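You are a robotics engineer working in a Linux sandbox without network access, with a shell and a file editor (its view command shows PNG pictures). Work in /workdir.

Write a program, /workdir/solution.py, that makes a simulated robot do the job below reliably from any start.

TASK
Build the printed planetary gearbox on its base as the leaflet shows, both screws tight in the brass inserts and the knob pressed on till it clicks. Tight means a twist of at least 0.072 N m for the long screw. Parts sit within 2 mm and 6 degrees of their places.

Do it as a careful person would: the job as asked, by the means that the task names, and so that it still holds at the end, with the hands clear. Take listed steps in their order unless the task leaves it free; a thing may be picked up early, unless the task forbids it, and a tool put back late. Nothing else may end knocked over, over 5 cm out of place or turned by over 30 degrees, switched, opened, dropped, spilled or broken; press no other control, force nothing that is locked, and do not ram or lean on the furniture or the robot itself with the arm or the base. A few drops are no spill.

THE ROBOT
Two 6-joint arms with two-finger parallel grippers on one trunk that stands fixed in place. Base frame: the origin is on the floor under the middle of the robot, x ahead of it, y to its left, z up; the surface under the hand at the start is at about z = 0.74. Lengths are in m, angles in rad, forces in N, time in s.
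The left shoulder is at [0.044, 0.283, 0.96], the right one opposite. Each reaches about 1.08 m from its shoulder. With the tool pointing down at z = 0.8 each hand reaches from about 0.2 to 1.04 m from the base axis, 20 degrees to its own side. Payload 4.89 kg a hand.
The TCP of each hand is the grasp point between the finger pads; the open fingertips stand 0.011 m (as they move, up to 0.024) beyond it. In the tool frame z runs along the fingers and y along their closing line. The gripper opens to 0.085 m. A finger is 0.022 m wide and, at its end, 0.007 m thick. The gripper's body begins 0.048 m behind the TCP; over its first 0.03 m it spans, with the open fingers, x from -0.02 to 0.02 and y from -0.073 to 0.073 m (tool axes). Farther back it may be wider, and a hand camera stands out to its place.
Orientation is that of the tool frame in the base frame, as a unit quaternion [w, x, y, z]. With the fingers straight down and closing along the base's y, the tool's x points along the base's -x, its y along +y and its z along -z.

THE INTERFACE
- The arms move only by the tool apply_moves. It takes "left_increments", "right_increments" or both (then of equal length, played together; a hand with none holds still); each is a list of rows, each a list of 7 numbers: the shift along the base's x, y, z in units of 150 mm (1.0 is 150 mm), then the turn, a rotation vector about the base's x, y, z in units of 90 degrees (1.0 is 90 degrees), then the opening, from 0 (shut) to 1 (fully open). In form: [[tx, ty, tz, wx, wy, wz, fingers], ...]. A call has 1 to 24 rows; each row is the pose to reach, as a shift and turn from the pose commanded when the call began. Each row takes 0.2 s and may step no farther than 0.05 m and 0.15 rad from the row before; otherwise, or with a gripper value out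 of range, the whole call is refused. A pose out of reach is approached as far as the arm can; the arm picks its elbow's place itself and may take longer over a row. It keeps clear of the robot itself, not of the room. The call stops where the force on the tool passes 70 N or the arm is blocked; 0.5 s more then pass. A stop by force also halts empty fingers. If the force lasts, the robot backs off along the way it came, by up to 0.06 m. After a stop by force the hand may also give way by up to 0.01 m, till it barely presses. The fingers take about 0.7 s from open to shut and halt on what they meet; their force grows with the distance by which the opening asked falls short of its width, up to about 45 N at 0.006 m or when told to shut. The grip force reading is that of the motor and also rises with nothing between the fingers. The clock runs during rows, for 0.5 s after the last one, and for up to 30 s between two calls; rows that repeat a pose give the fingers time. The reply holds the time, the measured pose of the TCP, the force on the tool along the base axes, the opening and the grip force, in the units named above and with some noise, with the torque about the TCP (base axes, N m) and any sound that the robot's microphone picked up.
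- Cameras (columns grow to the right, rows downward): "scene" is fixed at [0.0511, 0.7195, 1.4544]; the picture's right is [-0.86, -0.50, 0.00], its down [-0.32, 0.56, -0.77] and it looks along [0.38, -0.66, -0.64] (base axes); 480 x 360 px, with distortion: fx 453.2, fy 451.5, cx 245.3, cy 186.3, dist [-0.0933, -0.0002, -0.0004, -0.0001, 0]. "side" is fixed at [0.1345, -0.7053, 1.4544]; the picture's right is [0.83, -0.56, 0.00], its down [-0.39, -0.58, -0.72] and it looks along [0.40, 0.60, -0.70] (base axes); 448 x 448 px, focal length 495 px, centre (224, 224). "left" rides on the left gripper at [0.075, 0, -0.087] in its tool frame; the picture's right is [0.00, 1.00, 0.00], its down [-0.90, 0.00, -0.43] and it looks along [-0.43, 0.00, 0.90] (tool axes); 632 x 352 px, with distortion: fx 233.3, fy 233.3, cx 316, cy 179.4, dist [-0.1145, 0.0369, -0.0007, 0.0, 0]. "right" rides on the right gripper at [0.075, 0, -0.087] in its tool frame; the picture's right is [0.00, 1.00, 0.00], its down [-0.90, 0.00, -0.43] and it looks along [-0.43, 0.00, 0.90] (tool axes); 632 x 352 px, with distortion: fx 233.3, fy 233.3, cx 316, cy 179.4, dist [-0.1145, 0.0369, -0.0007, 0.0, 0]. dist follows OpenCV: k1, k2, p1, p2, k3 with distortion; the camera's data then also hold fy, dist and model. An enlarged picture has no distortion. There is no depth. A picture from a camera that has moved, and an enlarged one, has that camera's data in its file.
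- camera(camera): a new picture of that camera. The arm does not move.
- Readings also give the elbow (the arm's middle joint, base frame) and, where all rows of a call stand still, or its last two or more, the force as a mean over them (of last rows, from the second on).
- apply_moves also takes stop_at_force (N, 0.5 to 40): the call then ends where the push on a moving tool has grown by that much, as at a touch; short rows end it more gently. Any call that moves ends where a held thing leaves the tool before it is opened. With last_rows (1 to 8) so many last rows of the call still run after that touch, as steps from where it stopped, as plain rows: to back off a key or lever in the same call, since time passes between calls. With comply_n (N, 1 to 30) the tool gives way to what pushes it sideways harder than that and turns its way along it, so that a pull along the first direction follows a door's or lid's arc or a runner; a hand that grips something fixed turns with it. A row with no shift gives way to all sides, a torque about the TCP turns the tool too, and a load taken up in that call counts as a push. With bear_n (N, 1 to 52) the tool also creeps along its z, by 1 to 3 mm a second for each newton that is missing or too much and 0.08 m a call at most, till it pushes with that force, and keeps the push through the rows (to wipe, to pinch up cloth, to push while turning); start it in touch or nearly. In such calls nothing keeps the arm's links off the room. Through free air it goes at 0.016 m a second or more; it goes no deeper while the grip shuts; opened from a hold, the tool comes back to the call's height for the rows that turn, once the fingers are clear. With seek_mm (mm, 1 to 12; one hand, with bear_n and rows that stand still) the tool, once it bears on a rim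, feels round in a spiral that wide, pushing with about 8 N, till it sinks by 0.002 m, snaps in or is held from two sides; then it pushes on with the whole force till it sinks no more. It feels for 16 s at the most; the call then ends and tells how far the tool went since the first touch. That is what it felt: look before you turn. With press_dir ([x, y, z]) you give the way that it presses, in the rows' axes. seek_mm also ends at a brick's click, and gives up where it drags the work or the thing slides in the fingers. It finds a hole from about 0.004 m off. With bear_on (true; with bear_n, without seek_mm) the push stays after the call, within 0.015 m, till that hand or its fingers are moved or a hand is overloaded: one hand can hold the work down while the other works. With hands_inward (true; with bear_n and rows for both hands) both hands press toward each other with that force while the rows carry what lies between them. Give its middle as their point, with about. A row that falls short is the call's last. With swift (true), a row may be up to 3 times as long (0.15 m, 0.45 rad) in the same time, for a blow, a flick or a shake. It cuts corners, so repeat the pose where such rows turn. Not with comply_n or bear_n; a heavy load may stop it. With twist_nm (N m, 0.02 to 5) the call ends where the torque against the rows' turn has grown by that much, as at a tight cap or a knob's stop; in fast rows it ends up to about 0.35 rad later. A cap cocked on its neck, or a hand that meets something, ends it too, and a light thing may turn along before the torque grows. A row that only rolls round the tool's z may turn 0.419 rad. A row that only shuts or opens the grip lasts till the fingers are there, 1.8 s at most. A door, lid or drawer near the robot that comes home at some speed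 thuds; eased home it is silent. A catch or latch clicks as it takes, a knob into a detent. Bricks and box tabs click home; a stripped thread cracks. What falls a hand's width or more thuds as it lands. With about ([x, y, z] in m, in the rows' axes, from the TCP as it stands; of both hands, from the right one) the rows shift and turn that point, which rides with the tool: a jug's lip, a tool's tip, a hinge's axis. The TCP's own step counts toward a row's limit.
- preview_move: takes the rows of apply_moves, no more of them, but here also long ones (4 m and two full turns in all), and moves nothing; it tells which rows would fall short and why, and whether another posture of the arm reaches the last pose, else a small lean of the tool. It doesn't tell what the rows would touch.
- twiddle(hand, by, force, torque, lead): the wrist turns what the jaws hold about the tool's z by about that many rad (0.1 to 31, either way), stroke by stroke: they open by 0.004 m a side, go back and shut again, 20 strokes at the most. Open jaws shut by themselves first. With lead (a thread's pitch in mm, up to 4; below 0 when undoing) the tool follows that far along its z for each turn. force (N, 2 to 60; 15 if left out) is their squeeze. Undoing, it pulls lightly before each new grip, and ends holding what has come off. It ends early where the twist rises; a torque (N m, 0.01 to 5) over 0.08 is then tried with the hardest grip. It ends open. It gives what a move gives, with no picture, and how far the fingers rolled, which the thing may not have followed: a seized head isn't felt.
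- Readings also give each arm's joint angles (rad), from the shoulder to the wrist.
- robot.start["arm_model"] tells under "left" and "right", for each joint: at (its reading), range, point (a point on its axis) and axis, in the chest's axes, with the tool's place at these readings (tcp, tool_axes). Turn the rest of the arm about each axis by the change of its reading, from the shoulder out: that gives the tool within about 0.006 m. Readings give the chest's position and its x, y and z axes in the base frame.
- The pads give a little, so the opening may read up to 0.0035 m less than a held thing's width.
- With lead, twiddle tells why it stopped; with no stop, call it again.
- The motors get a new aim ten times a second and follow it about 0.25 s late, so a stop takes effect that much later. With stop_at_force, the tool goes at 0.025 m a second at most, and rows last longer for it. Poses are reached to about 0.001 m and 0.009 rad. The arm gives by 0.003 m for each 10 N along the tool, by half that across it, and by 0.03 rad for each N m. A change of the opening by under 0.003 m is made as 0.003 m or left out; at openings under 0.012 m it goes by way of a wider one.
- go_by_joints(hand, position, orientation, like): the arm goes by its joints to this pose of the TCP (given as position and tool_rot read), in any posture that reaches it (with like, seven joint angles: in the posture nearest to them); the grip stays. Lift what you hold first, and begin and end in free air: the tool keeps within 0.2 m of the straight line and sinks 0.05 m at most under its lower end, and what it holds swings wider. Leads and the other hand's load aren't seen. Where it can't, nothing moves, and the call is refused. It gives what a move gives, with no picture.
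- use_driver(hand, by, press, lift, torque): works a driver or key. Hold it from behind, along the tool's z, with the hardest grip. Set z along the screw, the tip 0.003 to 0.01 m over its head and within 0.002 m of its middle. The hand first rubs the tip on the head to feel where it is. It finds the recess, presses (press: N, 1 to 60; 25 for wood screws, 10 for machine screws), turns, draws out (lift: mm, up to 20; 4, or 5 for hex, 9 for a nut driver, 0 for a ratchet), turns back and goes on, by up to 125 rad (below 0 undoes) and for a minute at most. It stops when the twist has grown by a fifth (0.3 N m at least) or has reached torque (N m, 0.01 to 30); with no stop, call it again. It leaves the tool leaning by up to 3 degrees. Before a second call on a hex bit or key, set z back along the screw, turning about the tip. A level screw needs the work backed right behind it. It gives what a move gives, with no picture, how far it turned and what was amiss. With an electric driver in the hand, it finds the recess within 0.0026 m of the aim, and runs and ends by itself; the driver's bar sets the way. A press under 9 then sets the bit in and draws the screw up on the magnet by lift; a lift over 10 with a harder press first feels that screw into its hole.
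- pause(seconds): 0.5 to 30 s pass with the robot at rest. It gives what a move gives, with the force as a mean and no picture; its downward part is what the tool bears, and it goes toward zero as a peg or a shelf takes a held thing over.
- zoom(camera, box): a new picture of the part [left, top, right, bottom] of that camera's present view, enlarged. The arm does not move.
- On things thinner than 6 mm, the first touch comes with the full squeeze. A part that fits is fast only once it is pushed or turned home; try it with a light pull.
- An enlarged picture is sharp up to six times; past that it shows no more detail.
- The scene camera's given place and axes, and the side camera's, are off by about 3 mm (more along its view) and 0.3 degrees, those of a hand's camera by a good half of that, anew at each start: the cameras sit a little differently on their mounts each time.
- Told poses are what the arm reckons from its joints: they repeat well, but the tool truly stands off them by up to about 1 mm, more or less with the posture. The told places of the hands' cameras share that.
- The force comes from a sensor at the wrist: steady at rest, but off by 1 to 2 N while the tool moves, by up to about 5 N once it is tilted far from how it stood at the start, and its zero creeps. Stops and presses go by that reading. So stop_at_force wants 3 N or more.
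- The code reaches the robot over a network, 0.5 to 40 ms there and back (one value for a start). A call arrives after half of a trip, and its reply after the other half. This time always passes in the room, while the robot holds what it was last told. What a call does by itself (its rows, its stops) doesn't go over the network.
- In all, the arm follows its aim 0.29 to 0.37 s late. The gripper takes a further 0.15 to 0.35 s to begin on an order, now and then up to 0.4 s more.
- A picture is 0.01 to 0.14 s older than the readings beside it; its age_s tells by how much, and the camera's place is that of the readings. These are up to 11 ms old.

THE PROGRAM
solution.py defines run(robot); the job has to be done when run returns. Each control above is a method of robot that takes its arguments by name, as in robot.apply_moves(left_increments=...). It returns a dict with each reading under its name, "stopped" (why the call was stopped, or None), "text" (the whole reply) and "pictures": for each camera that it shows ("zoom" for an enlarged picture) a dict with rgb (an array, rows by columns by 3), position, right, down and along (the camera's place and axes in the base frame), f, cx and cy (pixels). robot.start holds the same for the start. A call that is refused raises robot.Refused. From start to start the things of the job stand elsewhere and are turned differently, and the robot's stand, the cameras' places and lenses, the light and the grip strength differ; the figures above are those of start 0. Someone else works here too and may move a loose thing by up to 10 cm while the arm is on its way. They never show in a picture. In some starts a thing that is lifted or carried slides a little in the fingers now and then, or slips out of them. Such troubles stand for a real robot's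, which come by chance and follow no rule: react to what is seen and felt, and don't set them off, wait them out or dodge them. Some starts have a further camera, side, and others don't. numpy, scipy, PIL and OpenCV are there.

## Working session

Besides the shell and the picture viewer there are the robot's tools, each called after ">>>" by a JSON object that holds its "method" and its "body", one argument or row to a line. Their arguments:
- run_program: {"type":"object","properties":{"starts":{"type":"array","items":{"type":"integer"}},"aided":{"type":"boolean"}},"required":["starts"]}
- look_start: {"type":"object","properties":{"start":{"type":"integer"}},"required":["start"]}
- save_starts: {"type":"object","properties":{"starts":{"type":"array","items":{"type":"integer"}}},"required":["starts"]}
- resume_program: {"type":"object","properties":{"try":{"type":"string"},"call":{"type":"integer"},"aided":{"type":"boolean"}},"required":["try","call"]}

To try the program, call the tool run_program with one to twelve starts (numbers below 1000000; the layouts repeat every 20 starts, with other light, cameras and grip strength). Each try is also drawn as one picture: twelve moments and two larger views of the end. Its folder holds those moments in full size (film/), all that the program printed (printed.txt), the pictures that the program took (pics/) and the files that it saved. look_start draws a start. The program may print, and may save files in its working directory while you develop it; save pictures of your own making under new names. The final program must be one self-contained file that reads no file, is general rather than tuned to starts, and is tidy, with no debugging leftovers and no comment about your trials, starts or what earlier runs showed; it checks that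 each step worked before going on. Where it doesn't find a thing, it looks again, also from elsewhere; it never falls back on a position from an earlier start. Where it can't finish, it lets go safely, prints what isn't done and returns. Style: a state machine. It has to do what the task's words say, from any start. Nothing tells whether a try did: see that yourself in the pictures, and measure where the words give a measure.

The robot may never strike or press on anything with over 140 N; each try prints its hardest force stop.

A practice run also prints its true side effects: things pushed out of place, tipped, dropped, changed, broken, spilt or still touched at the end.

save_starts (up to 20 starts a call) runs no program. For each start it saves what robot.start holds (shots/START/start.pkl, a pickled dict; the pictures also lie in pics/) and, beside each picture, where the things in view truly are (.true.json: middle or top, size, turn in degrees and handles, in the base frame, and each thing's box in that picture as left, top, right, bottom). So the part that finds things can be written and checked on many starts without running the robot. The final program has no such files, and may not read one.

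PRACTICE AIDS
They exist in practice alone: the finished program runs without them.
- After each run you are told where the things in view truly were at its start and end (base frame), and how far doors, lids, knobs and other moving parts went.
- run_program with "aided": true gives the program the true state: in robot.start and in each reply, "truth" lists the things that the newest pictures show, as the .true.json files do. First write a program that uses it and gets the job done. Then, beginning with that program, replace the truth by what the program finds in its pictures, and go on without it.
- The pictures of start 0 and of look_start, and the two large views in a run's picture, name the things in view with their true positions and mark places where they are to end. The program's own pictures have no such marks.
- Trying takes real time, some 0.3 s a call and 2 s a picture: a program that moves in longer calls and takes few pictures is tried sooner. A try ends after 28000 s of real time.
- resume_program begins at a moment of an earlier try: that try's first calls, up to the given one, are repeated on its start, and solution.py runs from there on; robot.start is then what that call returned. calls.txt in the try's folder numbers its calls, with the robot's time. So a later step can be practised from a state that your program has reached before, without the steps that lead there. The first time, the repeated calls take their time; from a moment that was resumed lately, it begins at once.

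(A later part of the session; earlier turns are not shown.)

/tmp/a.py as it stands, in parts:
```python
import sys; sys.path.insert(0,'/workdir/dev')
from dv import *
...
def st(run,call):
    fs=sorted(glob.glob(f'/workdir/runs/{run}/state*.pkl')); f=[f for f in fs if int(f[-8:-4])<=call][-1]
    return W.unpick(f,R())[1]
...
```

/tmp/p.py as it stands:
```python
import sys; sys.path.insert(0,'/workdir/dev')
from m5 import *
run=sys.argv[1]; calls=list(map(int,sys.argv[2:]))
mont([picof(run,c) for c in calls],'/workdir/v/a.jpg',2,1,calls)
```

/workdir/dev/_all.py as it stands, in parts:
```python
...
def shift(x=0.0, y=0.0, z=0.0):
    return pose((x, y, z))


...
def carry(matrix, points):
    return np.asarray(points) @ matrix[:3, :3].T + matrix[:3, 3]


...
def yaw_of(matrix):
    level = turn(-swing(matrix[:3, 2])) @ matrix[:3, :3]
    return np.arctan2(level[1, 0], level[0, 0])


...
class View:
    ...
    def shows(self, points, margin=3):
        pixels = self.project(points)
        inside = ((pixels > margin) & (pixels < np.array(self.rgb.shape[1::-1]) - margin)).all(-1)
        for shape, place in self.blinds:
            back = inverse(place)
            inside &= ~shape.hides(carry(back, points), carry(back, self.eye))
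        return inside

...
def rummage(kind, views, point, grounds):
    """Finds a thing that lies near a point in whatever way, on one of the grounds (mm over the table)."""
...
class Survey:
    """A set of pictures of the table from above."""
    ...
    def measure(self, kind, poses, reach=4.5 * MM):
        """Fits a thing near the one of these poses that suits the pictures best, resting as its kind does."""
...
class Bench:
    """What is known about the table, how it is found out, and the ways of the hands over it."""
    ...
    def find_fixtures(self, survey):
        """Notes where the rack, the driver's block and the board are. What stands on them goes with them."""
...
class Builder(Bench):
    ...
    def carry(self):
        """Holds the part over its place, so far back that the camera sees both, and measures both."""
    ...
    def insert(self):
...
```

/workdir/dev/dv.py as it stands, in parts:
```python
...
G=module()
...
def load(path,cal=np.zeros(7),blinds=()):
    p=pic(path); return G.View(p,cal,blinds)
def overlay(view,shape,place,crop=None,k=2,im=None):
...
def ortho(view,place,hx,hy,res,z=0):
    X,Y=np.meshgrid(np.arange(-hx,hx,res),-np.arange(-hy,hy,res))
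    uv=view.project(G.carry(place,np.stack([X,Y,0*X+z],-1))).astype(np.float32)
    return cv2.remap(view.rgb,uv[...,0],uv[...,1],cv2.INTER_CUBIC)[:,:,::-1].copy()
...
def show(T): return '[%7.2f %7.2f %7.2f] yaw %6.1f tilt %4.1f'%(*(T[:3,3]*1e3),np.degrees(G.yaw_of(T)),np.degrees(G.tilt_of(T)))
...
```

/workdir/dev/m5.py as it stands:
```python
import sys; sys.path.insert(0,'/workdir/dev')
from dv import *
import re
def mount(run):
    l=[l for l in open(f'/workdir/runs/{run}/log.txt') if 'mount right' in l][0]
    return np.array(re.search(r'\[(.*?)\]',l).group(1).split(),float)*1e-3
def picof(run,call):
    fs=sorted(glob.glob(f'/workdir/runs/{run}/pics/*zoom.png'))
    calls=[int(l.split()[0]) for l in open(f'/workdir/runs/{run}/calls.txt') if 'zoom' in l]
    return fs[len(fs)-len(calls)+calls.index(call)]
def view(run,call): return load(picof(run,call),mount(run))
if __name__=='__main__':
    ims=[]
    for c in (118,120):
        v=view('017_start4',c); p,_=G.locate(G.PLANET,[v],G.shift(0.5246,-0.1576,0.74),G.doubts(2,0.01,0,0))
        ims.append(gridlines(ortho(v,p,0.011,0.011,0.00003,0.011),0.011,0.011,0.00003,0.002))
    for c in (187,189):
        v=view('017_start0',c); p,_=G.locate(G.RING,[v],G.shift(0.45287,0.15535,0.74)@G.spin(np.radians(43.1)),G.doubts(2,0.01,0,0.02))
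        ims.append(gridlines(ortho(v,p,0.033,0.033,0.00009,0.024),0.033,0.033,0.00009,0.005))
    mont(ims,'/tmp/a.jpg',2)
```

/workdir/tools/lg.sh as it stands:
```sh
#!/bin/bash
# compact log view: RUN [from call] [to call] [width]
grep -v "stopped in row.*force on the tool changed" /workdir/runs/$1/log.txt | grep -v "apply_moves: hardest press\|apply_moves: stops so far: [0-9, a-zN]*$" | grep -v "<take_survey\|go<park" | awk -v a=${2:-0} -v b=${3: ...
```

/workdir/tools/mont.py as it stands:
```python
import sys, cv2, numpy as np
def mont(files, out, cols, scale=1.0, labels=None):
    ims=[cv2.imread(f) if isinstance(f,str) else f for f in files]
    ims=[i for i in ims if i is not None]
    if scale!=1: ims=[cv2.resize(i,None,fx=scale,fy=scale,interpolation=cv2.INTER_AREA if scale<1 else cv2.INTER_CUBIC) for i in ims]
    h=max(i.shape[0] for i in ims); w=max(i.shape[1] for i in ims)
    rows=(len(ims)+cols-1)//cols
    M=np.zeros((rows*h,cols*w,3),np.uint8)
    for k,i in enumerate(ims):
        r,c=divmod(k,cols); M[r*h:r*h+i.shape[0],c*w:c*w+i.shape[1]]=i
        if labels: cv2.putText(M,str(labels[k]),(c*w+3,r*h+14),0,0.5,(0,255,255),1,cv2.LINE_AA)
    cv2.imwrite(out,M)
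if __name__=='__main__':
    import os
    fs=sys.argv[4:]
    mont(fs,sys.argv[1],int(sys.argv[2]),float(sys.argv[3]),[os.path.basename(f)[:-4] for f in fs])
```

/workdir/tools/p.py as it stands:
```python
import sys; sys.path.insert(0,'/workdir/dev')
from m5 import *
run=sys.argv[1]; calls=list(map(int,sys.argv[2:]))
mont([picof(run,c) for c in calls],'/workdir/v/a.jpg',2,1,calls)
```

```bash
cd /workdir; grep -n "^== " runs/023_start79/log.txt | grep "screws tight" | sed 's/the screws tightened and the driver back in its block/DRV/' | head -8; tools/lg.sh 023_start79 495 720 150 | grep -v "settle<\|set_fingers<let" | head -90
```

```text
527:== choose [DRV] call 479 t=878 real 1762 cpu 134
529:== pick [DRV] call 479 t=878 real 1762 cpu 134
532:== recover [DRV] call 484 t=886 real 1773 cpu 135
535:== choose [DRV] call 486 t=890 real 1777 cpu 135
536:== search [DRV] call 486 t=890 real 1777 cpu 135
586:== recover [DRV] call 564 t=1302 real 2715 cpu 631
591:== choose [DRV] call 566 t=1335 real 2749 cpu 631
592:== search [DRV] call 566 t=1335 real 2749 cpu 631
 inspect #509 [447.41 -348.27 800.91] yaw 29.0 tilt 0.2 share 0.21 moved -13.03 20.08 39.91
 #510 apply_moves: | stopped in row 13 (right hand): the force on the tool passed its limit at 70 N (the readings are from after the stop); the comman
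 go<travel #510 r [407.50 -436.30 936.60] yaw 0.1 tilt 0.5 err 0.5 -0.3 76.6 F -1.1 0.5 2.2 w 85.1 STOP
 inspect #516 [446.87 -347.14 800.76] yaw 48.5 tilt 0.8 share 0.30 moved -13.64 5.15 39.76
 inspect #522 [606.45 -75.87 730.63] yaw 54.5 tilt 1.6 share 0.22 moved -9.55 -20.87 -30.37
 inspect #528 [478.43 -379.17 802.05] yaw 137.5 tilt 1.3 share 0.27 moved -22.07 1.33 41.05
 inspect #534 [447.35 62.00 732.33] yaw 53.1 tilt 1.1 share 0.18 moved -3.65 -24.00 -28.67
 inspect #540 [536.48 -293.55 740.05] yaw 41.3 tilt 0.4 share 0.17 moved 8.98 -18.05 -20.95
 inspect #546 [558.23 -500.85 799.97] yaw 13.7 tilt 0.8 share 0.35 moved 8.23 -24.35 38.97
 inspect #552 [398.31 -418.93 810.66] yaw 120.9 tilt 76.6 share 0.17 moved -24.19 -113.43 49.66
 inspect #558 [439.80 -0.76 740.30] yaw 33.6 tilt 1.3 share 0.21 moved 16.80 -17.63 -20.70
 inspect #564 [455.55 -355.03 740.57] yaw 32.2 tilt 0.8 share 0.29 moved -4.29 6.13 -20.43
DRV: it is not to be seen
== recover [DRV] call 564 t=1302
 set_fingers<back_off #565 r [465.40 -368.60 930.10] yaw -51.4 tilt 0.2 err -0.7 0.4 0.1 F -0.5 0.3 0.5 w 85.1 
 go<back_off #566 r [465.30 -368.20 969.80] yaw -51.4 tilt 0.2 err -0.8 0.8 -0.2 F -0.6 0.2 0.8 w 85.1 
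== choose [DRV] call 566 t=1335
== search [DRV] call 566 t=1335
 go<rise #567 r [465.20 -368.30 1119.60] yaw -51.4 tilt 0.2 err -0.9 0.7 -0.4 F -0.8 0.3 0.9 w 85.1 
 inspect #589 [424.71 -359.12 740.18] yaw 109.9 tilt 1.3 share 0.42 moved -3.78 -3.28 -20.82
 inspect #595 [410.76 -359.43 801.00] yaw 130.6 tilt 0.8 share 0.24 moved 3.52 16.36 40.00
 inspect #601 [416.96 -357.79 801.16] yaw 110.0 tilt 1.3 share 0.25 moved 20.83 -11.69 40.16
 inspect #607 [409.43 33.60 731.25] yaw 24.3 tilt 0.6 share 0.20 moved -13.57 16.73 -29.75
 inspect #613 [407.41 -364.51 803.28] yaw 58.9 tilt 0.6 share 0.30 moved -19.86 -3.94 42.28
== choose [DRV] call 613 t=1535
 plan right [428.03 -356.11 942.50] yaw -70.1 tilt 1.3 part [424.71 -359.12 740.18] yaw 109.9 tilt 1.3
== pick [DRV] call 613 t=1535
 measure_part #617 [425.18 -358.60 740.45] yaw 109.7 tilt 1.1 share 0.85 moved 0.47 0.51 0.27
 go<pick #618 r [428.00 -355.50 992.90] yaw -70.2 tilt 0.2 err -0.1 0.5 0.1 F -0.5 0.2 0.9 w 54.5 
 go<pick #619 r [428.10 -355.70 942.30] yaw -70.2 tilt 0.2 err 0.0 0.3 -0.5 F -0.2 0.3 1.3 w 54.5 
 set_fingers<pick #620 r [428.00 -355.80 942.40] yaw -70.2 tilt 0.1 err -0.1 0.2 -0.4 F -0.2 0.1 1.5 w 42.1 
 go<rise #621 r [427.00 -355.20 1017.70] yaw -70.2 tilt 0.1 err -1.1 0.8 -0.1 F -0.9 0.5 -2.1 w 42.1 
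 grasp #623 [424.91 -355.94 815.93] yaw 109.9 tilt 0.9 share 0.38 in tool -0.02 0.88 -0.20 
== carry [DRV] call 623 t=1580
== steady [DRV] call 623 t=1580
 measure_stack #627 [421.41 16.80 740.00] yaw 173.0 tilt 0.0 share 0.56 moved -1.59 -0.08 0.00
 go<steady #628 l [426.80 54.80 778.50] yaw -97.1 tilt 34.5 err 0.7 -0.2 -0.2 F 0.1 -1.3 1.1 w 74.3 
 go<steady #629 l [427.40 54.50 768.40] yaw -97.1 tilt 34.4 err 1.3 -0.5 4.7 F 0.3 -2.0 2.2 w 74.3 STOP
 bear<steady #630 l [427.50 55.00 768.40] yaw -97.4 tilt 34.8 err 1.4 0.0 0.0 F -1.1 -2.6 21.5 w 73.6 
== drive [DRV] call 630 t=1600
 grasp #634 [439.82 -7.51 858.63] yaw -88.7 tilt 0.4 share 0.32 in tool 0.04 -0.10 0.28 
 measure_stack #635 [422.59 16.34 740.00] yaw 171.6 tilt 0.0 share 0.41 moved 1.18 -0.46 -0.00
 drive #636 [442.87 -7.99 769.01] yaw -173.4 tilt 0.0 share 0.65 moved 1.30 1.20 0.01
 #637 apply_moves: | stopped in row 3 (left hand): the held thing left the tool; the commanded pose is now the measured one
 #638 pause: 
 go<drive #639 r [442.50 -8.20 1036.60] yaw 89.2 tilt 0.3 err -0.3 -0.0 0.3 F -0.6 0.4 -1.7 w 42.1 
DRV: the controller broke the call off; the robot may have moved
== recover [DRV] call 641 t=1616
 go<rise #642 r [444.70 -8.20 1024.20] yaw 89.4 tilt 1.6 err 2.3 0.7 -12.0 F -0.8 0.3 -1.2 w 42.1 
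 go<stop_steadying #645 l [432.20 90.40 874.10] yaw -97.3 tilt 34.5 err 0.4 1.4 6.4 F -0.1 -1.3 0.6 w 74.7 
== carry [DRV] call 647 t=1667
== steady [DRV] call 647 t=1667
 measure_stack #651 [421.58 17.03 740.00] yaw 173.3 tilt 0.0 share 0.55 moved -1.01 0.69 0.00
 go<steady #652 l [426.00 55.50 778.80] yaw -96.9 tilt 34.2 err -0.1 0.3 0.1 F 0.0 -1.5 1.2 w 74.7 
 go<steady #653 l [426.50 55.20 768.40] yaw -96.8 tilt 34.1 err 0.4 -0.0 4.7 F 0.1 -1.4 2.0 w 74.7 STOP
 bear<steady #654 l [426.80 55.70 768.80] yaw -96.9 tilt 34.7 err 0.7 0.5 0.4 F -1.4 -0.2 20.4 w 72.9 
== drive [DRV] call 654 t=1686
 grasp #658 [439.52 -7.71 858.88] yaw -88.8 tilt 0.6 share 0.28 in tool -0.12 0.03 -0.06 
DRV: it is not clear how it sits in the fingers
== recover [DRV] call 658 t=1692
 go<rise #659 r [441.50 -7.90 1060.80] yaw 89.8 tilt 0.2 err 0.3 0.3 -0.5 F -0.3 0.5 -1.7 w 42.1 
 go<stop_steadying #662 l [429.90 89.10 866.90] yaw -96.9 tilt 34.5 err -1.0 -0.5 -1.2 F -0.1 -1.3 0.8 w 74.7 
== carry [DRV] call 664 t=1710
== steady [DRV] call 664 t=1710
 measure_stack #668 [421.53 16.62 740.00] yaw 173.5 tilt 0.0 share 0.58 moved -0.04 -0.41 0.00
 go<steady #669 l [426.00 55.10 778.20] yaw -96.4 tilt 34.1 err 0.1 0.3 -0.5 F 0.0 -1.2 1.2 w 74.7 
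 go<steady #670 l [426.50 55.00 768.30] yaw -96.4 tilt 34.1 err 0.6 0.2 4.6 F 0.6 -1.2 2.0 w 74.7 STOP
 bear<steady #671 l [427.70 55.40 768.50] yaw -96.6 tilt 34.3 err 1.8 0.6 0.2 F -1.0 -0.3 20.5 w 72.9 
== drive [DRV] call 671 t=1728
 grasp #675 [439.33 -5.62 859.40] yaw -88.6 tilt 0.6 share 0.28 in tool 0.10 -0.09 0.22 
DRV: it is not clear how it sits in the fingers
== recover [DRV] call 675 t=1735
 go<rise #676 r [440.80 -7.40 1061.60] yaw 90.0 tilt 0.5 err -0.5 1.1 0.3 F -0.5 0.5 -2.0 w 42.1 
 go<stop_steadying #679 l [429.80 87.90 867.40] yaw -96.4 tilt 34.1 err -1.8 -1.0 -0.7 F -0.2 -1.6 0.7 w 74.7 
== carry [DRV] call 681 t=1753
== steady [DRV] call 681 t=1753
 measure_stack #685 [421.70 17.38 740.00] yaw 173.6 tilt 0.0 share 0.62 moved 0.17 0.77 0.00
 go<steady #686 l [426.10 56.10 778.30] yaw -96.2 tilt 34.4 err 0.1 0.5 -0.4 F -0.1 -1.4 1.0 w 74.7 
 go<steady #687 l [426.50 56.00 769.40] yaw -96.2 tilt 34.5 err 0.5 0.4 5.7 F -1.2 0.5 7.1 w 69.7 STOP
 #688 apply_moves: | stopped in row 1 (left hand): the held thing left the tool; the commanded pose is now the measured one
 #689 pause: 
 bear<steady #690 l [427.00 56.40 768.50] yaw -96.3 tilt 34.6 err 1.0 0.8 -0.9 F -1.2 0.6 22.4 w 73.1 
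== drive [DRV] call 690 t=1773
 grasp #694 [442.74 -8.15 859.39] yaw -90.0 tilt 0.1 share 0.43 in tool -0.04 -0.24 0.12 
 measure_stack #695 [422.55 16.12 740.00] yaw 171.8 tilt 0.0 share 0.42 moved 0.85 -1.27 -0.00
 drive #696 [442.06 -9.34 769.00] yaw -173.2 tilt 0.0 share 0.33 moved 0.44 0.02 -0.00
 go<drive #697 r [441.50 -10.40 1036.30] yaw 90.6 tilt 0.3 err 0.1 -0.7 0.2 F -0.2 0.6 -1.6 w 42.1 
 #700 use_driver: heard: click, click | | turned: 0.0 | stopped: the twist has grown
 go<rise #701 r [443.20 -5.80 1054.40] yaw 92.4 tilt 1.6 err 0.6 0.4 1.0 F -0.6 0.6 -1.8 w 42.1 
== carry [DRV] call 701 t=1810
```

```bash
cd /workdir; tools/lg.sh 023_start79 479 494 150 | head -20; python3 tools/p.py 023_start79 482 484 622 623 657 658;  grep -n "driver\|block" runs/023_start79/log.txt | head -3
```

```text
 check #479 [403.44 41.43 769.22] yaw -164.7 tilt 0.1 share 0.60 moved -0.05 -0.59 0.22
== choose [DRV] call 479 t=878
 plan right [459.84 -361.17 942.37] yaw 89.5 tilt 0.0 part [459.84 -361.17 740.00] yaw 89.5 tilt 0.0
== pick [DRV] call 479 t=878
 measure_part #484 [457.06 -362.65 740.04] yaw 83.5 tilt 0.0 share 0.08 moved -2.79 -1.48 0.04
DRV: it is not where it was
== recover [DRV] call 484 t=886
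 set_fingers<back_off #485 r [459.90 -361.30 1017.30] yaw 89.4 tilt 0.1 err 0.1 -0.1 -0.1 F -0.7 0.3 0.3 w 53.6 
 go<back_off #486 r [460.00 -361.10 1057.20] yaw 89.4 tilt 0.1 err 0.2 0.1 -0.2 F -0.7 0.1 0.2 w 53.6 
== choose [DRV] call 486 t=890
== search [DRV] call 486 t=890
 go<rise #487 r [460.10 -361.10 1119.80] yaw 89.4 tilt 0.1 err 0.3 0.1 -0.2 F -0.9 0.2 0.5 w 85.1 
19:    block [ 459.84 -361.17  740.00] yaw   89.5 tilt  0.0
25:    driver [ 459.84 -361.17  740.00] yaw   89.5 tilt  0.0
527:== choose [the screws tightened and the driver back in its block] call 479 t=878 real 1762 cpu 134
```

View /workdir/v/a.jpg

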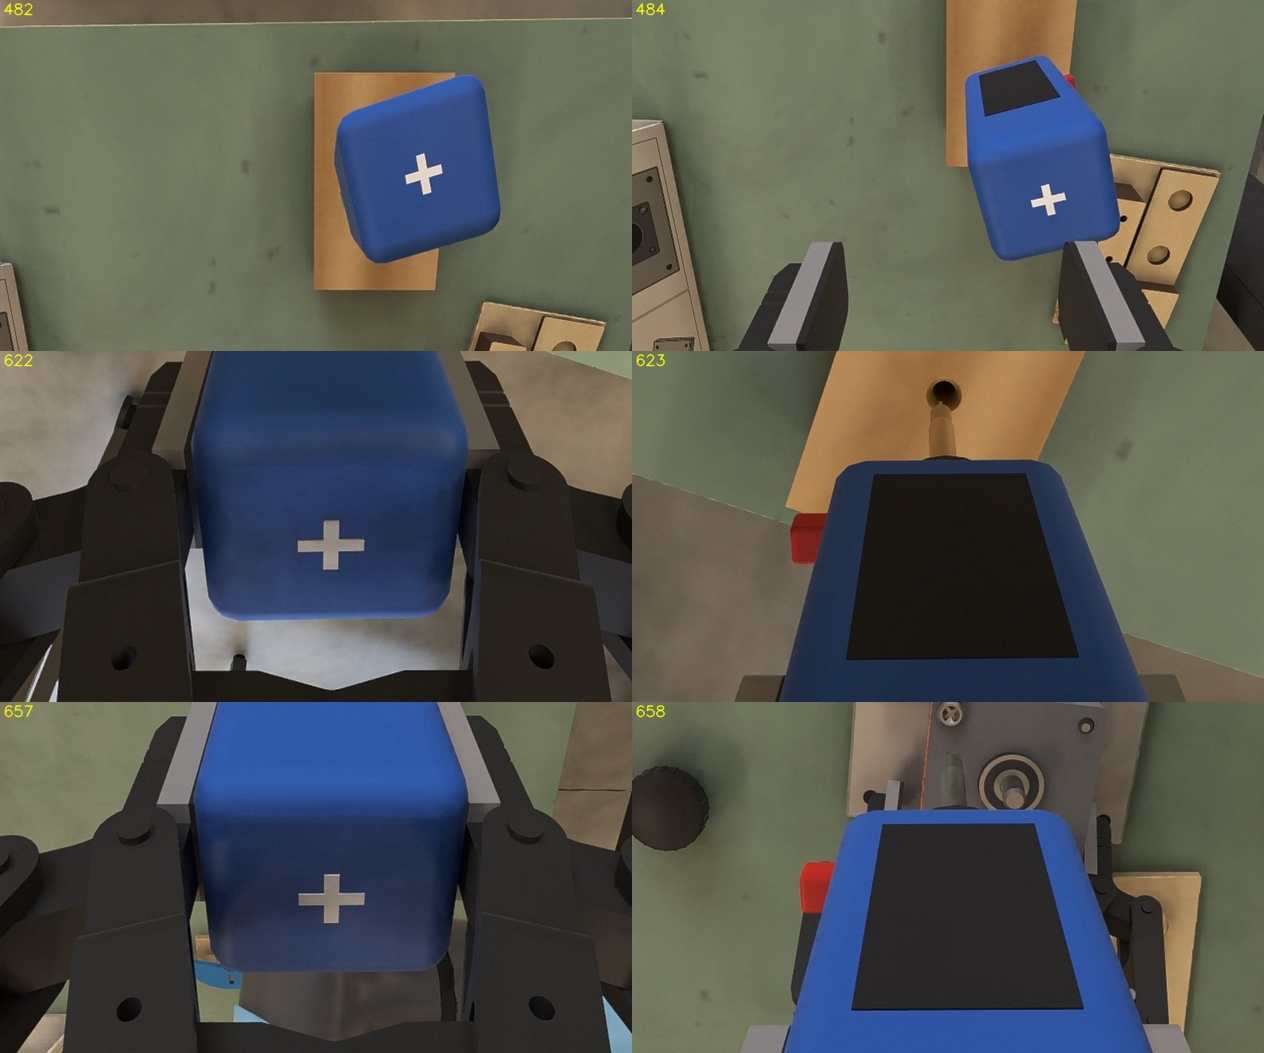

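```bash
cd /workdir; cat > /tmp/b.py <<'EOF'
import sys; sys.path.insert(0,'/workdir/dev'); sys.path.insert(0,'/tmp')
from a import *
from m5 import picof
run='023_start79'
calls=[int(l.split()[0]) for l in open(f'/workdir/runs/{run}/calls.txt') if 'zoom' in l]
ims=[]; P=G.shift(0.45984,-0.36117,0.74)
for c in calls:
    if c>484: break
    v=load(picof(run,c)); top=G.carry(P,[[0,0,0.226]])
    if v.shows(top,10)[0] and v.eye[2]>1.0:
        im=ortho(v,P,0.06,0.06,0.0005,0.226); cv2.putText(im,str(c),(2,14),0,0.5,(0,255,255)); ims.append(im)
mont(ims,'v/a.jpg',5)
EOF
python3 /tmp/b.py; awk '{ if (match($0,/F +-?[0-9.]+ +-?[0-9.]+ +-?[0-9.]+/)) print }' runs/023_start79/log.txt | grep " r \[" | awk -F'#' '{split($2,a," "); if (a[1]<480) print}' | grep "go<pick\|go<travel" | sed 's/  */ /g' | cut -c1-110 | awk 'NR%2==0' | head -20; grep "hardest" runs/023_start79/log.txt | sed 's/  */ /g' | cut -c1-140 | head -5
```

```text
 go<pick #248 r [ 564.50 258.70 767.90] yaw 23.1 tilt 0.2 err 0.2 -0.0 0.5 F -0.1 1.2 0.2 w 69.9 
 go<pick #270 r [ 432.90 -260.70 777.60] yaw 65.3 tilt 0.2 err -0.3 0.5 0.1 F -0.8 1.3 1.0 w 52.0 
 go<pick #292 r [ 489.20 272.40 767.80] yaw 9.4 tilt 0.3 err -0.3 0.0 0.1 F 0.1 0.8 0.2 w 25.3 
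 go<pick #311 r [ 284.70 120.80 767.20] yaw 10.9 tilt 0.1 err -0.3 0.4 -0.2 F -0.4 0.5 0.2 w 24.8 
 go<pick #332 r [ 395.90 146.30 774.00] yaw 19.6 tilt 0.1 err 0.1 0.5 0.3 F -0.1 0.6 0.6 w 25.3 
 go<pick #353 r [ 520.40 115.90 767.50] yaw 78.2 tilt 0.1 err -0.1 0.6 -0.1 F 0.1 0.9 0.4 w 70.4 
 go<pick #373 r [ 621.90 -146.70 784.10] yaw 9.6 tilt 0.1 err -0.5 0.2 -0.5 F 0.2 0.9 0.7 w 15.6 
 go<pick #393 r [ 612.00 -49.20 769.90] yaw -2.1 tilt 0.2 err -0.3 0.2 -0.3 F -0.3 0.6 0.6 w 70.4 
 go<pick #415 r [ 408.90 106.70 780.10] yaw 14.9 tilt 0.0 err -0.0 0.2 0.1 F -0.3 0.6 0.6 w 29.9 
 go<pick #444 r [ 335.70 -252.00 828.20] yaw 20.0 tilt 0.5 err -0.2 -0.2 -0.5 F -0.2 0.4 0.4 w 16.8 
 go<pick #465 r [ 341.50 -217.90 828.90] yaw 19.7 tilt 0.3 err -0.6 -0.9 0.1 F -0.6 0.3 0.6 w 16.8 
 #510 apply_moves: stops so far: 1, the hardest at 70 N | stopped in row 13 (right hand): the force on the tool passed its limit at 70 N (th
 #511 apply_moves: stops so far: 1, the hardest at 70 N
 #513 apply_moves: stops so far: 1, the hardest at 70 N
 #515 apply_moves: stops so far: 1, the hardest at 70 N
 #517 apply_moves: stops so far: 1, the hardest at 70 N
```

View /workdir/v/a.jpg

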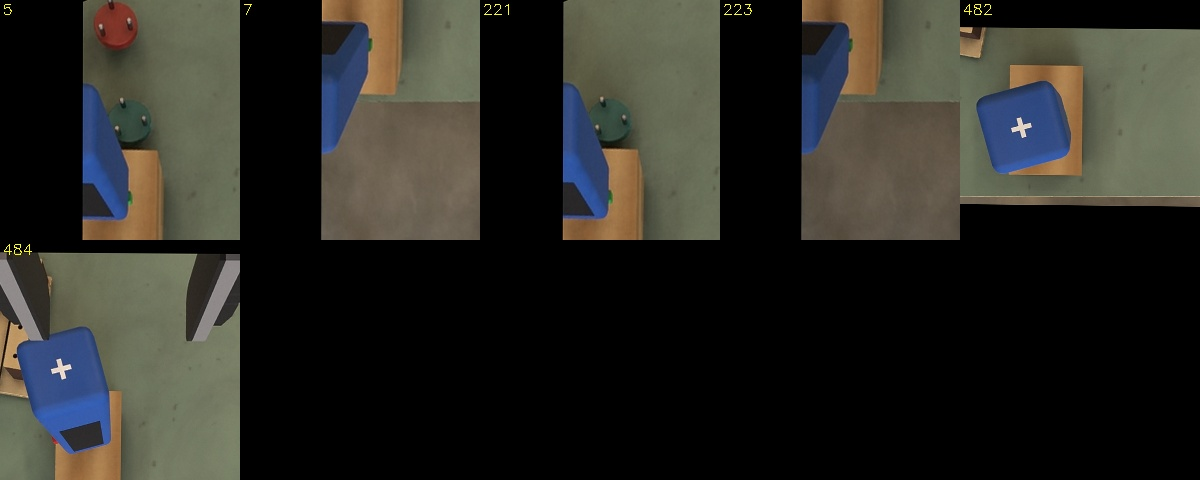

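```bash
cd /workdir; cat > /tmp/b.py <<'EOF'
import sys; sys.path.insert(0,'/workdir/dev'); sys.path.insert(0,'/tmp')
from a import *
from m5 import picof
run='023_start79'
calls=[int(l.split()[0]) for l in open(f'/workdir/runs/{run}/calls.txt') if 'zoom' in l]
ims=[]; P=G.shift(0.45984,-0.36117,0.74)
for c in calls:
    if c>484 or c<221: continue
    v=load(picof(run,c)); top=G.carry(P,[[x,y,0.07] for x in (-.035,.035) for y in (-.0525,0.0525)])
    if v.shows(top,0).any():
        im=ortho(v,P,0.08,0.08,0.0008,0.07); cv2.rectangle(im,(100-44,100-66),(144,166),(0,255,0)); cv2.putText(im,str(c),(2,14),0,0.5,(0,255,255)); ims.append(im)
mont(ims,'v/a.jpg',6)
EOF
python3 /tmp/b.py; ls runs/023_start79/film; tools/lg.sh 023_start79 262 275 135
```

```text
00_0s.png
01_56s.png
02_146s.png
03_204s.png
04_284s.png
05_392s.png
06_638s.png
07_884s.png
08_1174s.png
09_1410s.png
10_1742s.png
11_2008s.png
 go<rise #262 r [423.80 16.70 858.10] yaw -6.8 tilt 0.3 err -0.4 0.3 -0.0 F -0.3 0.9 -0.1 w 62.8 
 check #263 [423.62 16.91 769.95] yaw -6.9 tilt 0.2 share 0.96 moved 0.05 -0.05 -0.05
== choose [the middle carrier] call 263 t=522
 plan right [433.19 -260.07 777.14] yaw 65.5 tilt 0.0 part [433.19 -260.07 740.00] yaw 110.5 tilt 0.0
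== pick [the middle carrier] call 263 t=522
 measure_part #267 [433.03 -260.57 740.35] yaw 110.5 tilt 0.1 share 0.78 moved -0.16 -0.50 0.35
 go<pick #268 r [432.80 -259.60 797.50] yaw 65.4 tilt 0.1 err -0.3 0.9 -0.2 F 0.0 1.1 -0.0 w 52.0 
 settle<pick #269 r [432.80 -260.30 797.50] yaw 65.4 tilt 0.1 err -0.4 0.9 -0.3 F -0.5 1.2 0.3 w 52.0 
 go<pick #270 r [432.90 -260.70 777.60] yaw 65.3 tilt 0.2 err -0.3 0.5 0.1 F -0.8 1.3 1.0 w 52.0 
 set_fingers<pick #271 r [433.00 -260.70 777.80] yaw 65.3 tilt 0.2 err -0.2 0.5 0.3 F -0.3 0.9 0.6 w 39.6 
 go<rise #272 r [433.20 -260.30 816.70] yaw 65.3 tilt 0.2 err -0.0 0.9 -0.8 F -0.3 1.2 -0.0 w 39.6 
 grasp #273 [433.79 -260.37 779.20] yaw 110.2 tilt 0.9 share 0.82 in tool -0.13 -0.24 0.04 
== carry [the middle carrier] call 273 t=538
 grasp #275 [447.87 36.69 847.92] yaw 82.7 tilt 0.1 share 0.79 in tool -0.41 0.18 0.13 
```

View /workdir/v/a.jpg

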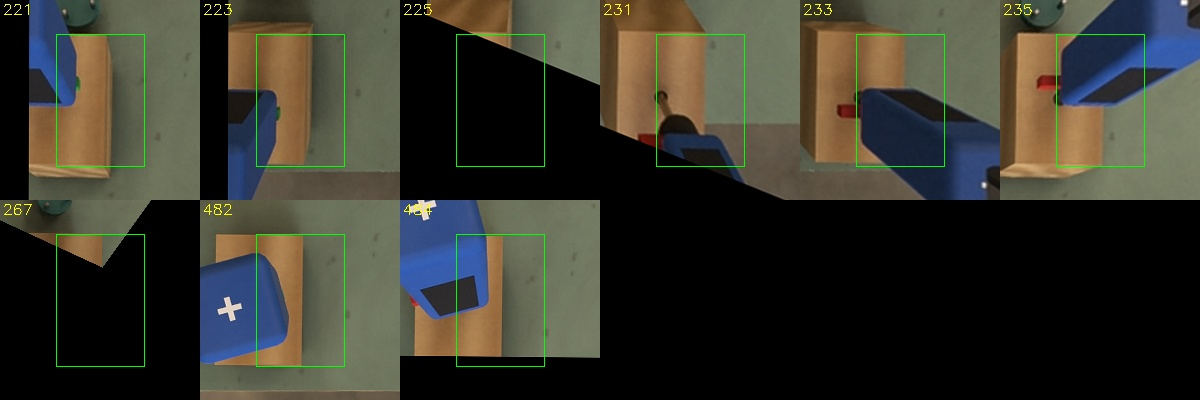

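```bash
cd /workdir; cat > dev/t_fix.py <<'EOF'
import sys,time; sys.path.insert(0,'/workdir/dev')
from dv import *
from multiprocessing import Pool
runs=sorted(glob.glob('/workdir/runs/018_*')+glob.glob('/workdir/runs/022_*')+glob.glob('/workdir/runs/023_*'),key=lambda r:(int(r.split('start')[-1])%20,r))
def survey(r): return G.Survey([load(p) for p in sorted(glob.glob(r+'/pics/*_zoom.png'))[:8]])
def one(r):
    cv2.setNumThreads(1); s=survey(r); B=G.Bench.__new__(G.Bench); B.fixtures={}; B.loose=[]; t=time.process_time()
    B.find_fixtures(s); o='%s %4.1fs'%(r[-11:],time.process_time()-t)
    for k in (G.BLOCK,G.RACK,G.BOARD):
        p=B.fixtures[k].place; o+=' | %s %4.0f %4.0f %4.0f %.2f'%(k.name[:2],*p[:2,3]*1e3,np.degrees(G.yaw_of(p)),s.measure(k,[p]).share)
    p=B.fixtures[G.BLOCK].place; o+=' drv %.2f'%s.measure(G.DRIVER,[p]).share
    return o
if __name__=='__main__':
    with Pool(2) as P:
        for o in P.imap(one,runs): print(o,flush=True)
EOF
time python3 dev/t_fix.py
```

```text
/018_start0 12.7s | bl  529 -368   89 0.46 | ra  330 -222  -81 0.90 | bo  330  169   90 0.88 drv 0.57
022_start40 12.4s | bl  525 -367   88 0.43 | ra  326 -220  -81 0.90 | bo  327  171   90 0.91 drv 0.59
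022_start41 11.1s | bl  460 -349   94 0.33 | ra  329 -275  -88 0.88 | bo  318  156  102 0.55 drv 0.29
/018_start2 12.1s | bl  504 -393   96 0.26 | ra  388 -222  -90 0.86 | bo  392  107   83 0.83 drv 0.62
022_start42 11.4s | bl  502 -395   97 0.28 | ra  386 -225  -90 0.76 | bo  390  104   84 0.57 drv 0.43
022_start43 11.3s | bl  502 -319  101 0.33 | ra  398 -100  -81 0.90 | bo  322  203   82 0.75 drv 0.42
/018_start4 13.4s | bl  455 -427   64 0.46 | ra  358 -300  -90 0.84 | bo  362   62   91 0.79 drv 0.65
022_start44 10.9s | bl  456 -429   64 0.45 | ra  359 -303  -90 0.91 | bo  365   59   91 0.85 drv 0.63
022_start45 12.5s | bl  503 -353   66 0.43 | ra  433 -167  -91 0.79 | bo  384  201  106 0.62 drv 0.54
/018_start6 12.4s | bl  592 -421   94 0.40 | ra  367 -339  -86 0.90 | bo  339   50   92 0.71 drv 0.56
/018_start7 11.9s | bl  620 -392   93 0.35 | ra  414 -242  -85 0.83 | bo  371  114   87 0.68 drv 0.43
/018_start8 12.6s | bl  610 -323   56 0.40 | ra  429 -228  -94 0.87 | bo  371  160   96 1.00 drv 0.45
022_start48 11.6s | bl  612 -320   56 0.53 | ra  431 -225  -94 0.83 | bo  372  163   96 0.81 drv 0.51
023_start69 11.9s | bl  384 -460   91 0.61 | ra  376 -301  -97 0.83 | bo  345   88   94 0.78 drv 0.33
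018_start10 13.0s | bl  512 -335   75 0.41 | ra  358 -220  -92 0.88 | bo  331  170   90 0.85 drv 0.60
023_start70 13.2s | bl  510 -334   76 0.42 | ra  355 -219  -91 0.91 | bo  328  171   90 0.87 drv 0.56
018_start11 13.2s | bl  433 -426   94 0.29 | ra  362 -229  -87 0.52 | bo  311  112   83 0.46 drv 0.00
022_start51 13.2s | bl  469 -423   96 0.11 | ra  367 -228  -88 0.81 | bo  315  114   82 0.71 drv 0.17
023_start72 12.3s | bl  607 -449   94 0.51 | ra  411 -303  -90 0.95 | bo  382   70   90 0.83 drv 0.46
023_start73 10.4s | bl  508 -454   55 0.46 | ra  383 -287  -93 0.87 | bo  322   77   96 0.90 drv 0.79
023_start74 11.6s | bl  538 -249   90 0.49 | ra  469 -192  -89 0.88 | bo  428  218   90 0.91 drv 0.97
023_start75 11.2s | bl  540 -489   76 0.56 | ra  383 -358  -87 0.93 | bo  323   46   86 0.85 drv 0.90
023_start76 10.8s | bl  452 -529   93 0.44 | ra  367 -344  -99 0.91 | bo  276  -21   94 0.78 drv 0.72
023_start77 12.3s | bl  561 -354  115 0.34 | ra  437 -204  -88 0.94 | bo  430  164   90 0.76 drv 0.62
023_start78 12.0s | bl  479 -414   85 0.42 | ra  448 -220  -76 0.95 | bo  429  121   90 0.91 drv 0.63
023_start79 12.5s | bl  428 -359   89 0.31 | ra  346 -199 -100 0.87 | bo  382  171   90 0.99 drv 0.25
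real	2m54.687s
user	5m25.536s
sys	0m4.298s
```

```bash
cd /workdir; grep "inspect" runs/023_start74/log.txt | sed 's/  */ /g' | sed -n 3,22p | cut -c1-100; python3 tools/p.py 023_start74 273 275 277 283
```

```text
 inspect #277 [ 453.11 -39.56 740.58] yaw 102.5 tilt 78.9 share 0.31 moved 10.14 -57.61 -1.92
 inspect #300 [ 483.79 -35.76 751.24] yaw -0.0 tilt 1.2 share 0.22 moved 7.29 -1.76 8.74
 inspect #306 [ 545.75 93.15 750.98] yaw -0.0 tilt 1.0 share 0.22 moved 1.75 1.15 8.48
 inspect #312 [ 449.40 -23.89 742.77] yaw 102.1 tilt 72.3 share 0.23 moved 2.90 -15.39 0.27
 inspect #318 [ 448.65 -26.09 748.59] yaw 0.0 tilt 0.5 share 0.15 moved 9.65 21.41 6.09
 inspect #324 [ 432.86 108.48 773.40] yaw -117.6 tilt 73.4 share 0.32 moved 31.10 48.12 0.90
 inspect #330 [ 453.16 -39.42 740.70] yaw 102.0 tilt 79.9 share 0.28 moved 10.18 -57.47 -1.80
 inspect #338 [ 452.80 -39.78 741.99] yaw 102.3 tilt 80.3 share 0.25 moved 9.82 -57.83 -0.51
 inspect #362 [ 390.90 63.39 748.75] yaw -0.0 tilt 0.9 share 0.31 moved -10.86 3.02 -23.75
 inspect #368 [ 453.22 -39.50 739.97] yaw 102.0 tilt 79.6 share 0.27 moved 10.24 -57.55 -2.53
 inspect #376 [ 434.05 39.97 750.23] yaw -60.9 tilt 78.1 share 0.24 moved -8.93 21.92 7.73
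 inspect #399 [ 487.86 -40.18 740.24] yaw 127.1 tilt 71.9 share 0.25 moved 11.36 -6.18 -2.26
 inspect #405 [ 545.60 93.07 750.96] yaw 0.0 tilt 0.9 share 0.23 moved 1.60 1.07 8.46
 inspect #411 [ 484.95 -37.29 751.61] yaw 131.8 tilt 81.3 share 0.31 moved 38.45 -28.79 9.11
 inspect #417 [ 448.48 -25.72 749.07] yaw -0.0 tilt 0.2 share 0.20 moved 9.48 21.78 6.57
 inspect #423 [ 391.32 63.80 750.78] yaw -0.0 tilt 0.6 share 0.29 moved -10.44 3.43 -21.72
 inspect #429 [ 434.01 39.88 749.72] yaw -60.8 tilt 77.3 share 0.25 moved -8.97 21.83 7.22
 inspect #437 [ 453.02 -39.66 741.19] yaw 101.8 tilt 80.4 share 0.32 moved 10.04 -57.70 -1.31
 inspect #460 [ 487.58 -41.64 748.08] yaw 127.9 tilt 76.1 share 0.24 moved 9.58 -6.14 5.58
 inspect #466 [ 545.78 93.16 751.00] yaw -0.0 tilt 0.2 share 0.24 moved 1.78 1.16 8.50Traceback (most recent call last):
  File "/workdir/tools/p.py", line 4, in <module>
    mont([picof(run,c) for c in calls],'/workdir/v/a.jpg',2,1,calls)
          ~~~~~^^^^^^^
  File "/workdir/dev/m5.py", line 10, in picof
    return fs[len(fs)-len(calls)+calls.index(call)]
                                 ~~~~~~~~~~~^^^^^^
ValueError: 283 is not in list
```

View /workdir/v/a.jpg

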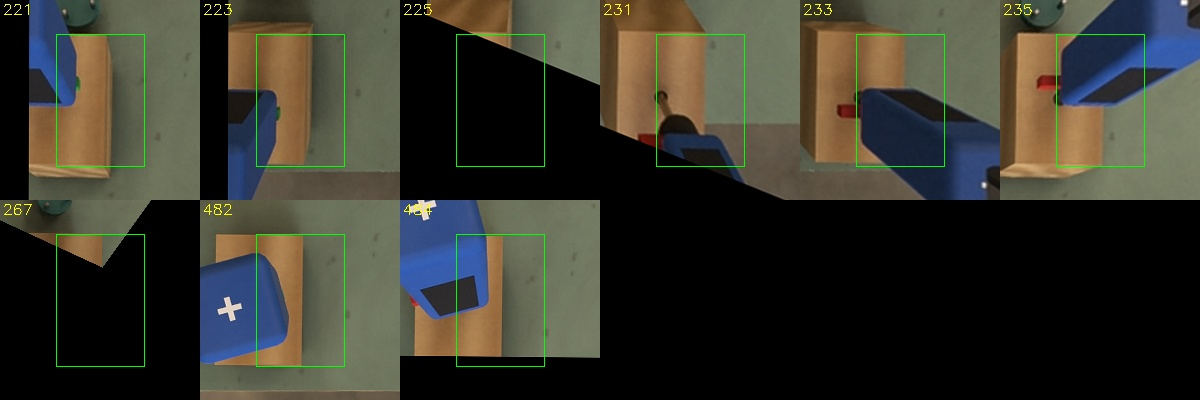

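```bash
cd /workdir; cat > /tmp/b.py <<'EOF'
import sys; sys.path.insert(0,'/workdir/dev'); sys.path.insert(0,'/tmp')
from a import *
from m5 import picof
run='023_start74'; B=st(run,277); h=B.right
ims=[]
for c in (273,275,277,308,310,312):
    v=load(picof(run,c),h.mount); ims.append(v.rgb[:,:,::-1].copy())
mont(ims,'v/a.jpg',2)
EOF
python3 /tmp/b.py
```

```text
(no output)
```

View /workdir/v/a.jpg

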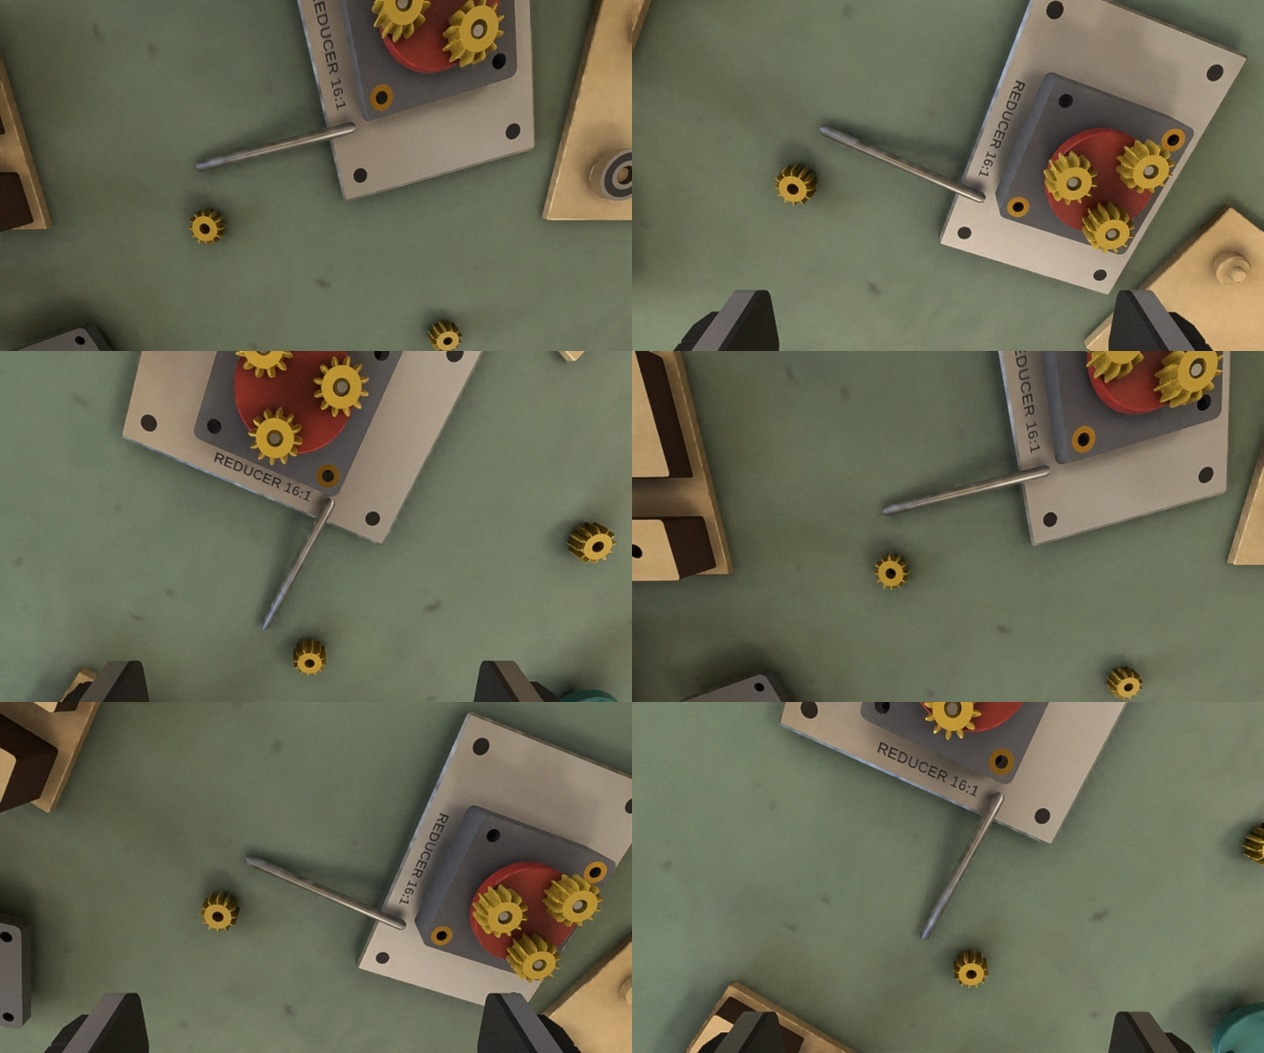

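```bash
cd /workdir; cat > /tmp/b.py <<'EOF'
import sys; sys.path.insert(0,'/workdir/dev'); sys.path.insert(0,'/tmp')
from a import *
from m5 import picof
run='023_start74'; B=st(run,277); h=B.right
V=[load(picof(run,c),h.mount) for c in (273,275,277)]
f=G.rummage(G.DOWEL,V,np.array([0.443,0.018,0.745]),[0,10]); print(show(f.place),f.share,f.count, G.carry(f.place,[0,0,0.078]))
ims=[overlay(v,G.DOWEL.shape,f.place,crop=420,k=4) for v in V]
for run,cs in (('023_start74',(263,268)),('023_start75',(None,))):
    if cs[0] is None: continue
    B=st(run,268); 
    ims.append(overlay(load(picof(run,263),h.mount),G.DOWEL.shape,B.part.place,crop=420,k=2))
    ims.append(overlay(load(picof(run,268),h.mount),G.DOWEL.shape,B.hand.held,crop=420,k=2))
mont(ims,'v/a.jpg',3)
EOF
python3 /tmp/b.py
```

```text
[ 453.09  -39.55  740.64] yaw  102.3 tilt 78.9 0.2957342425492448 213 [0.4362 0.0351 0.7556]
```

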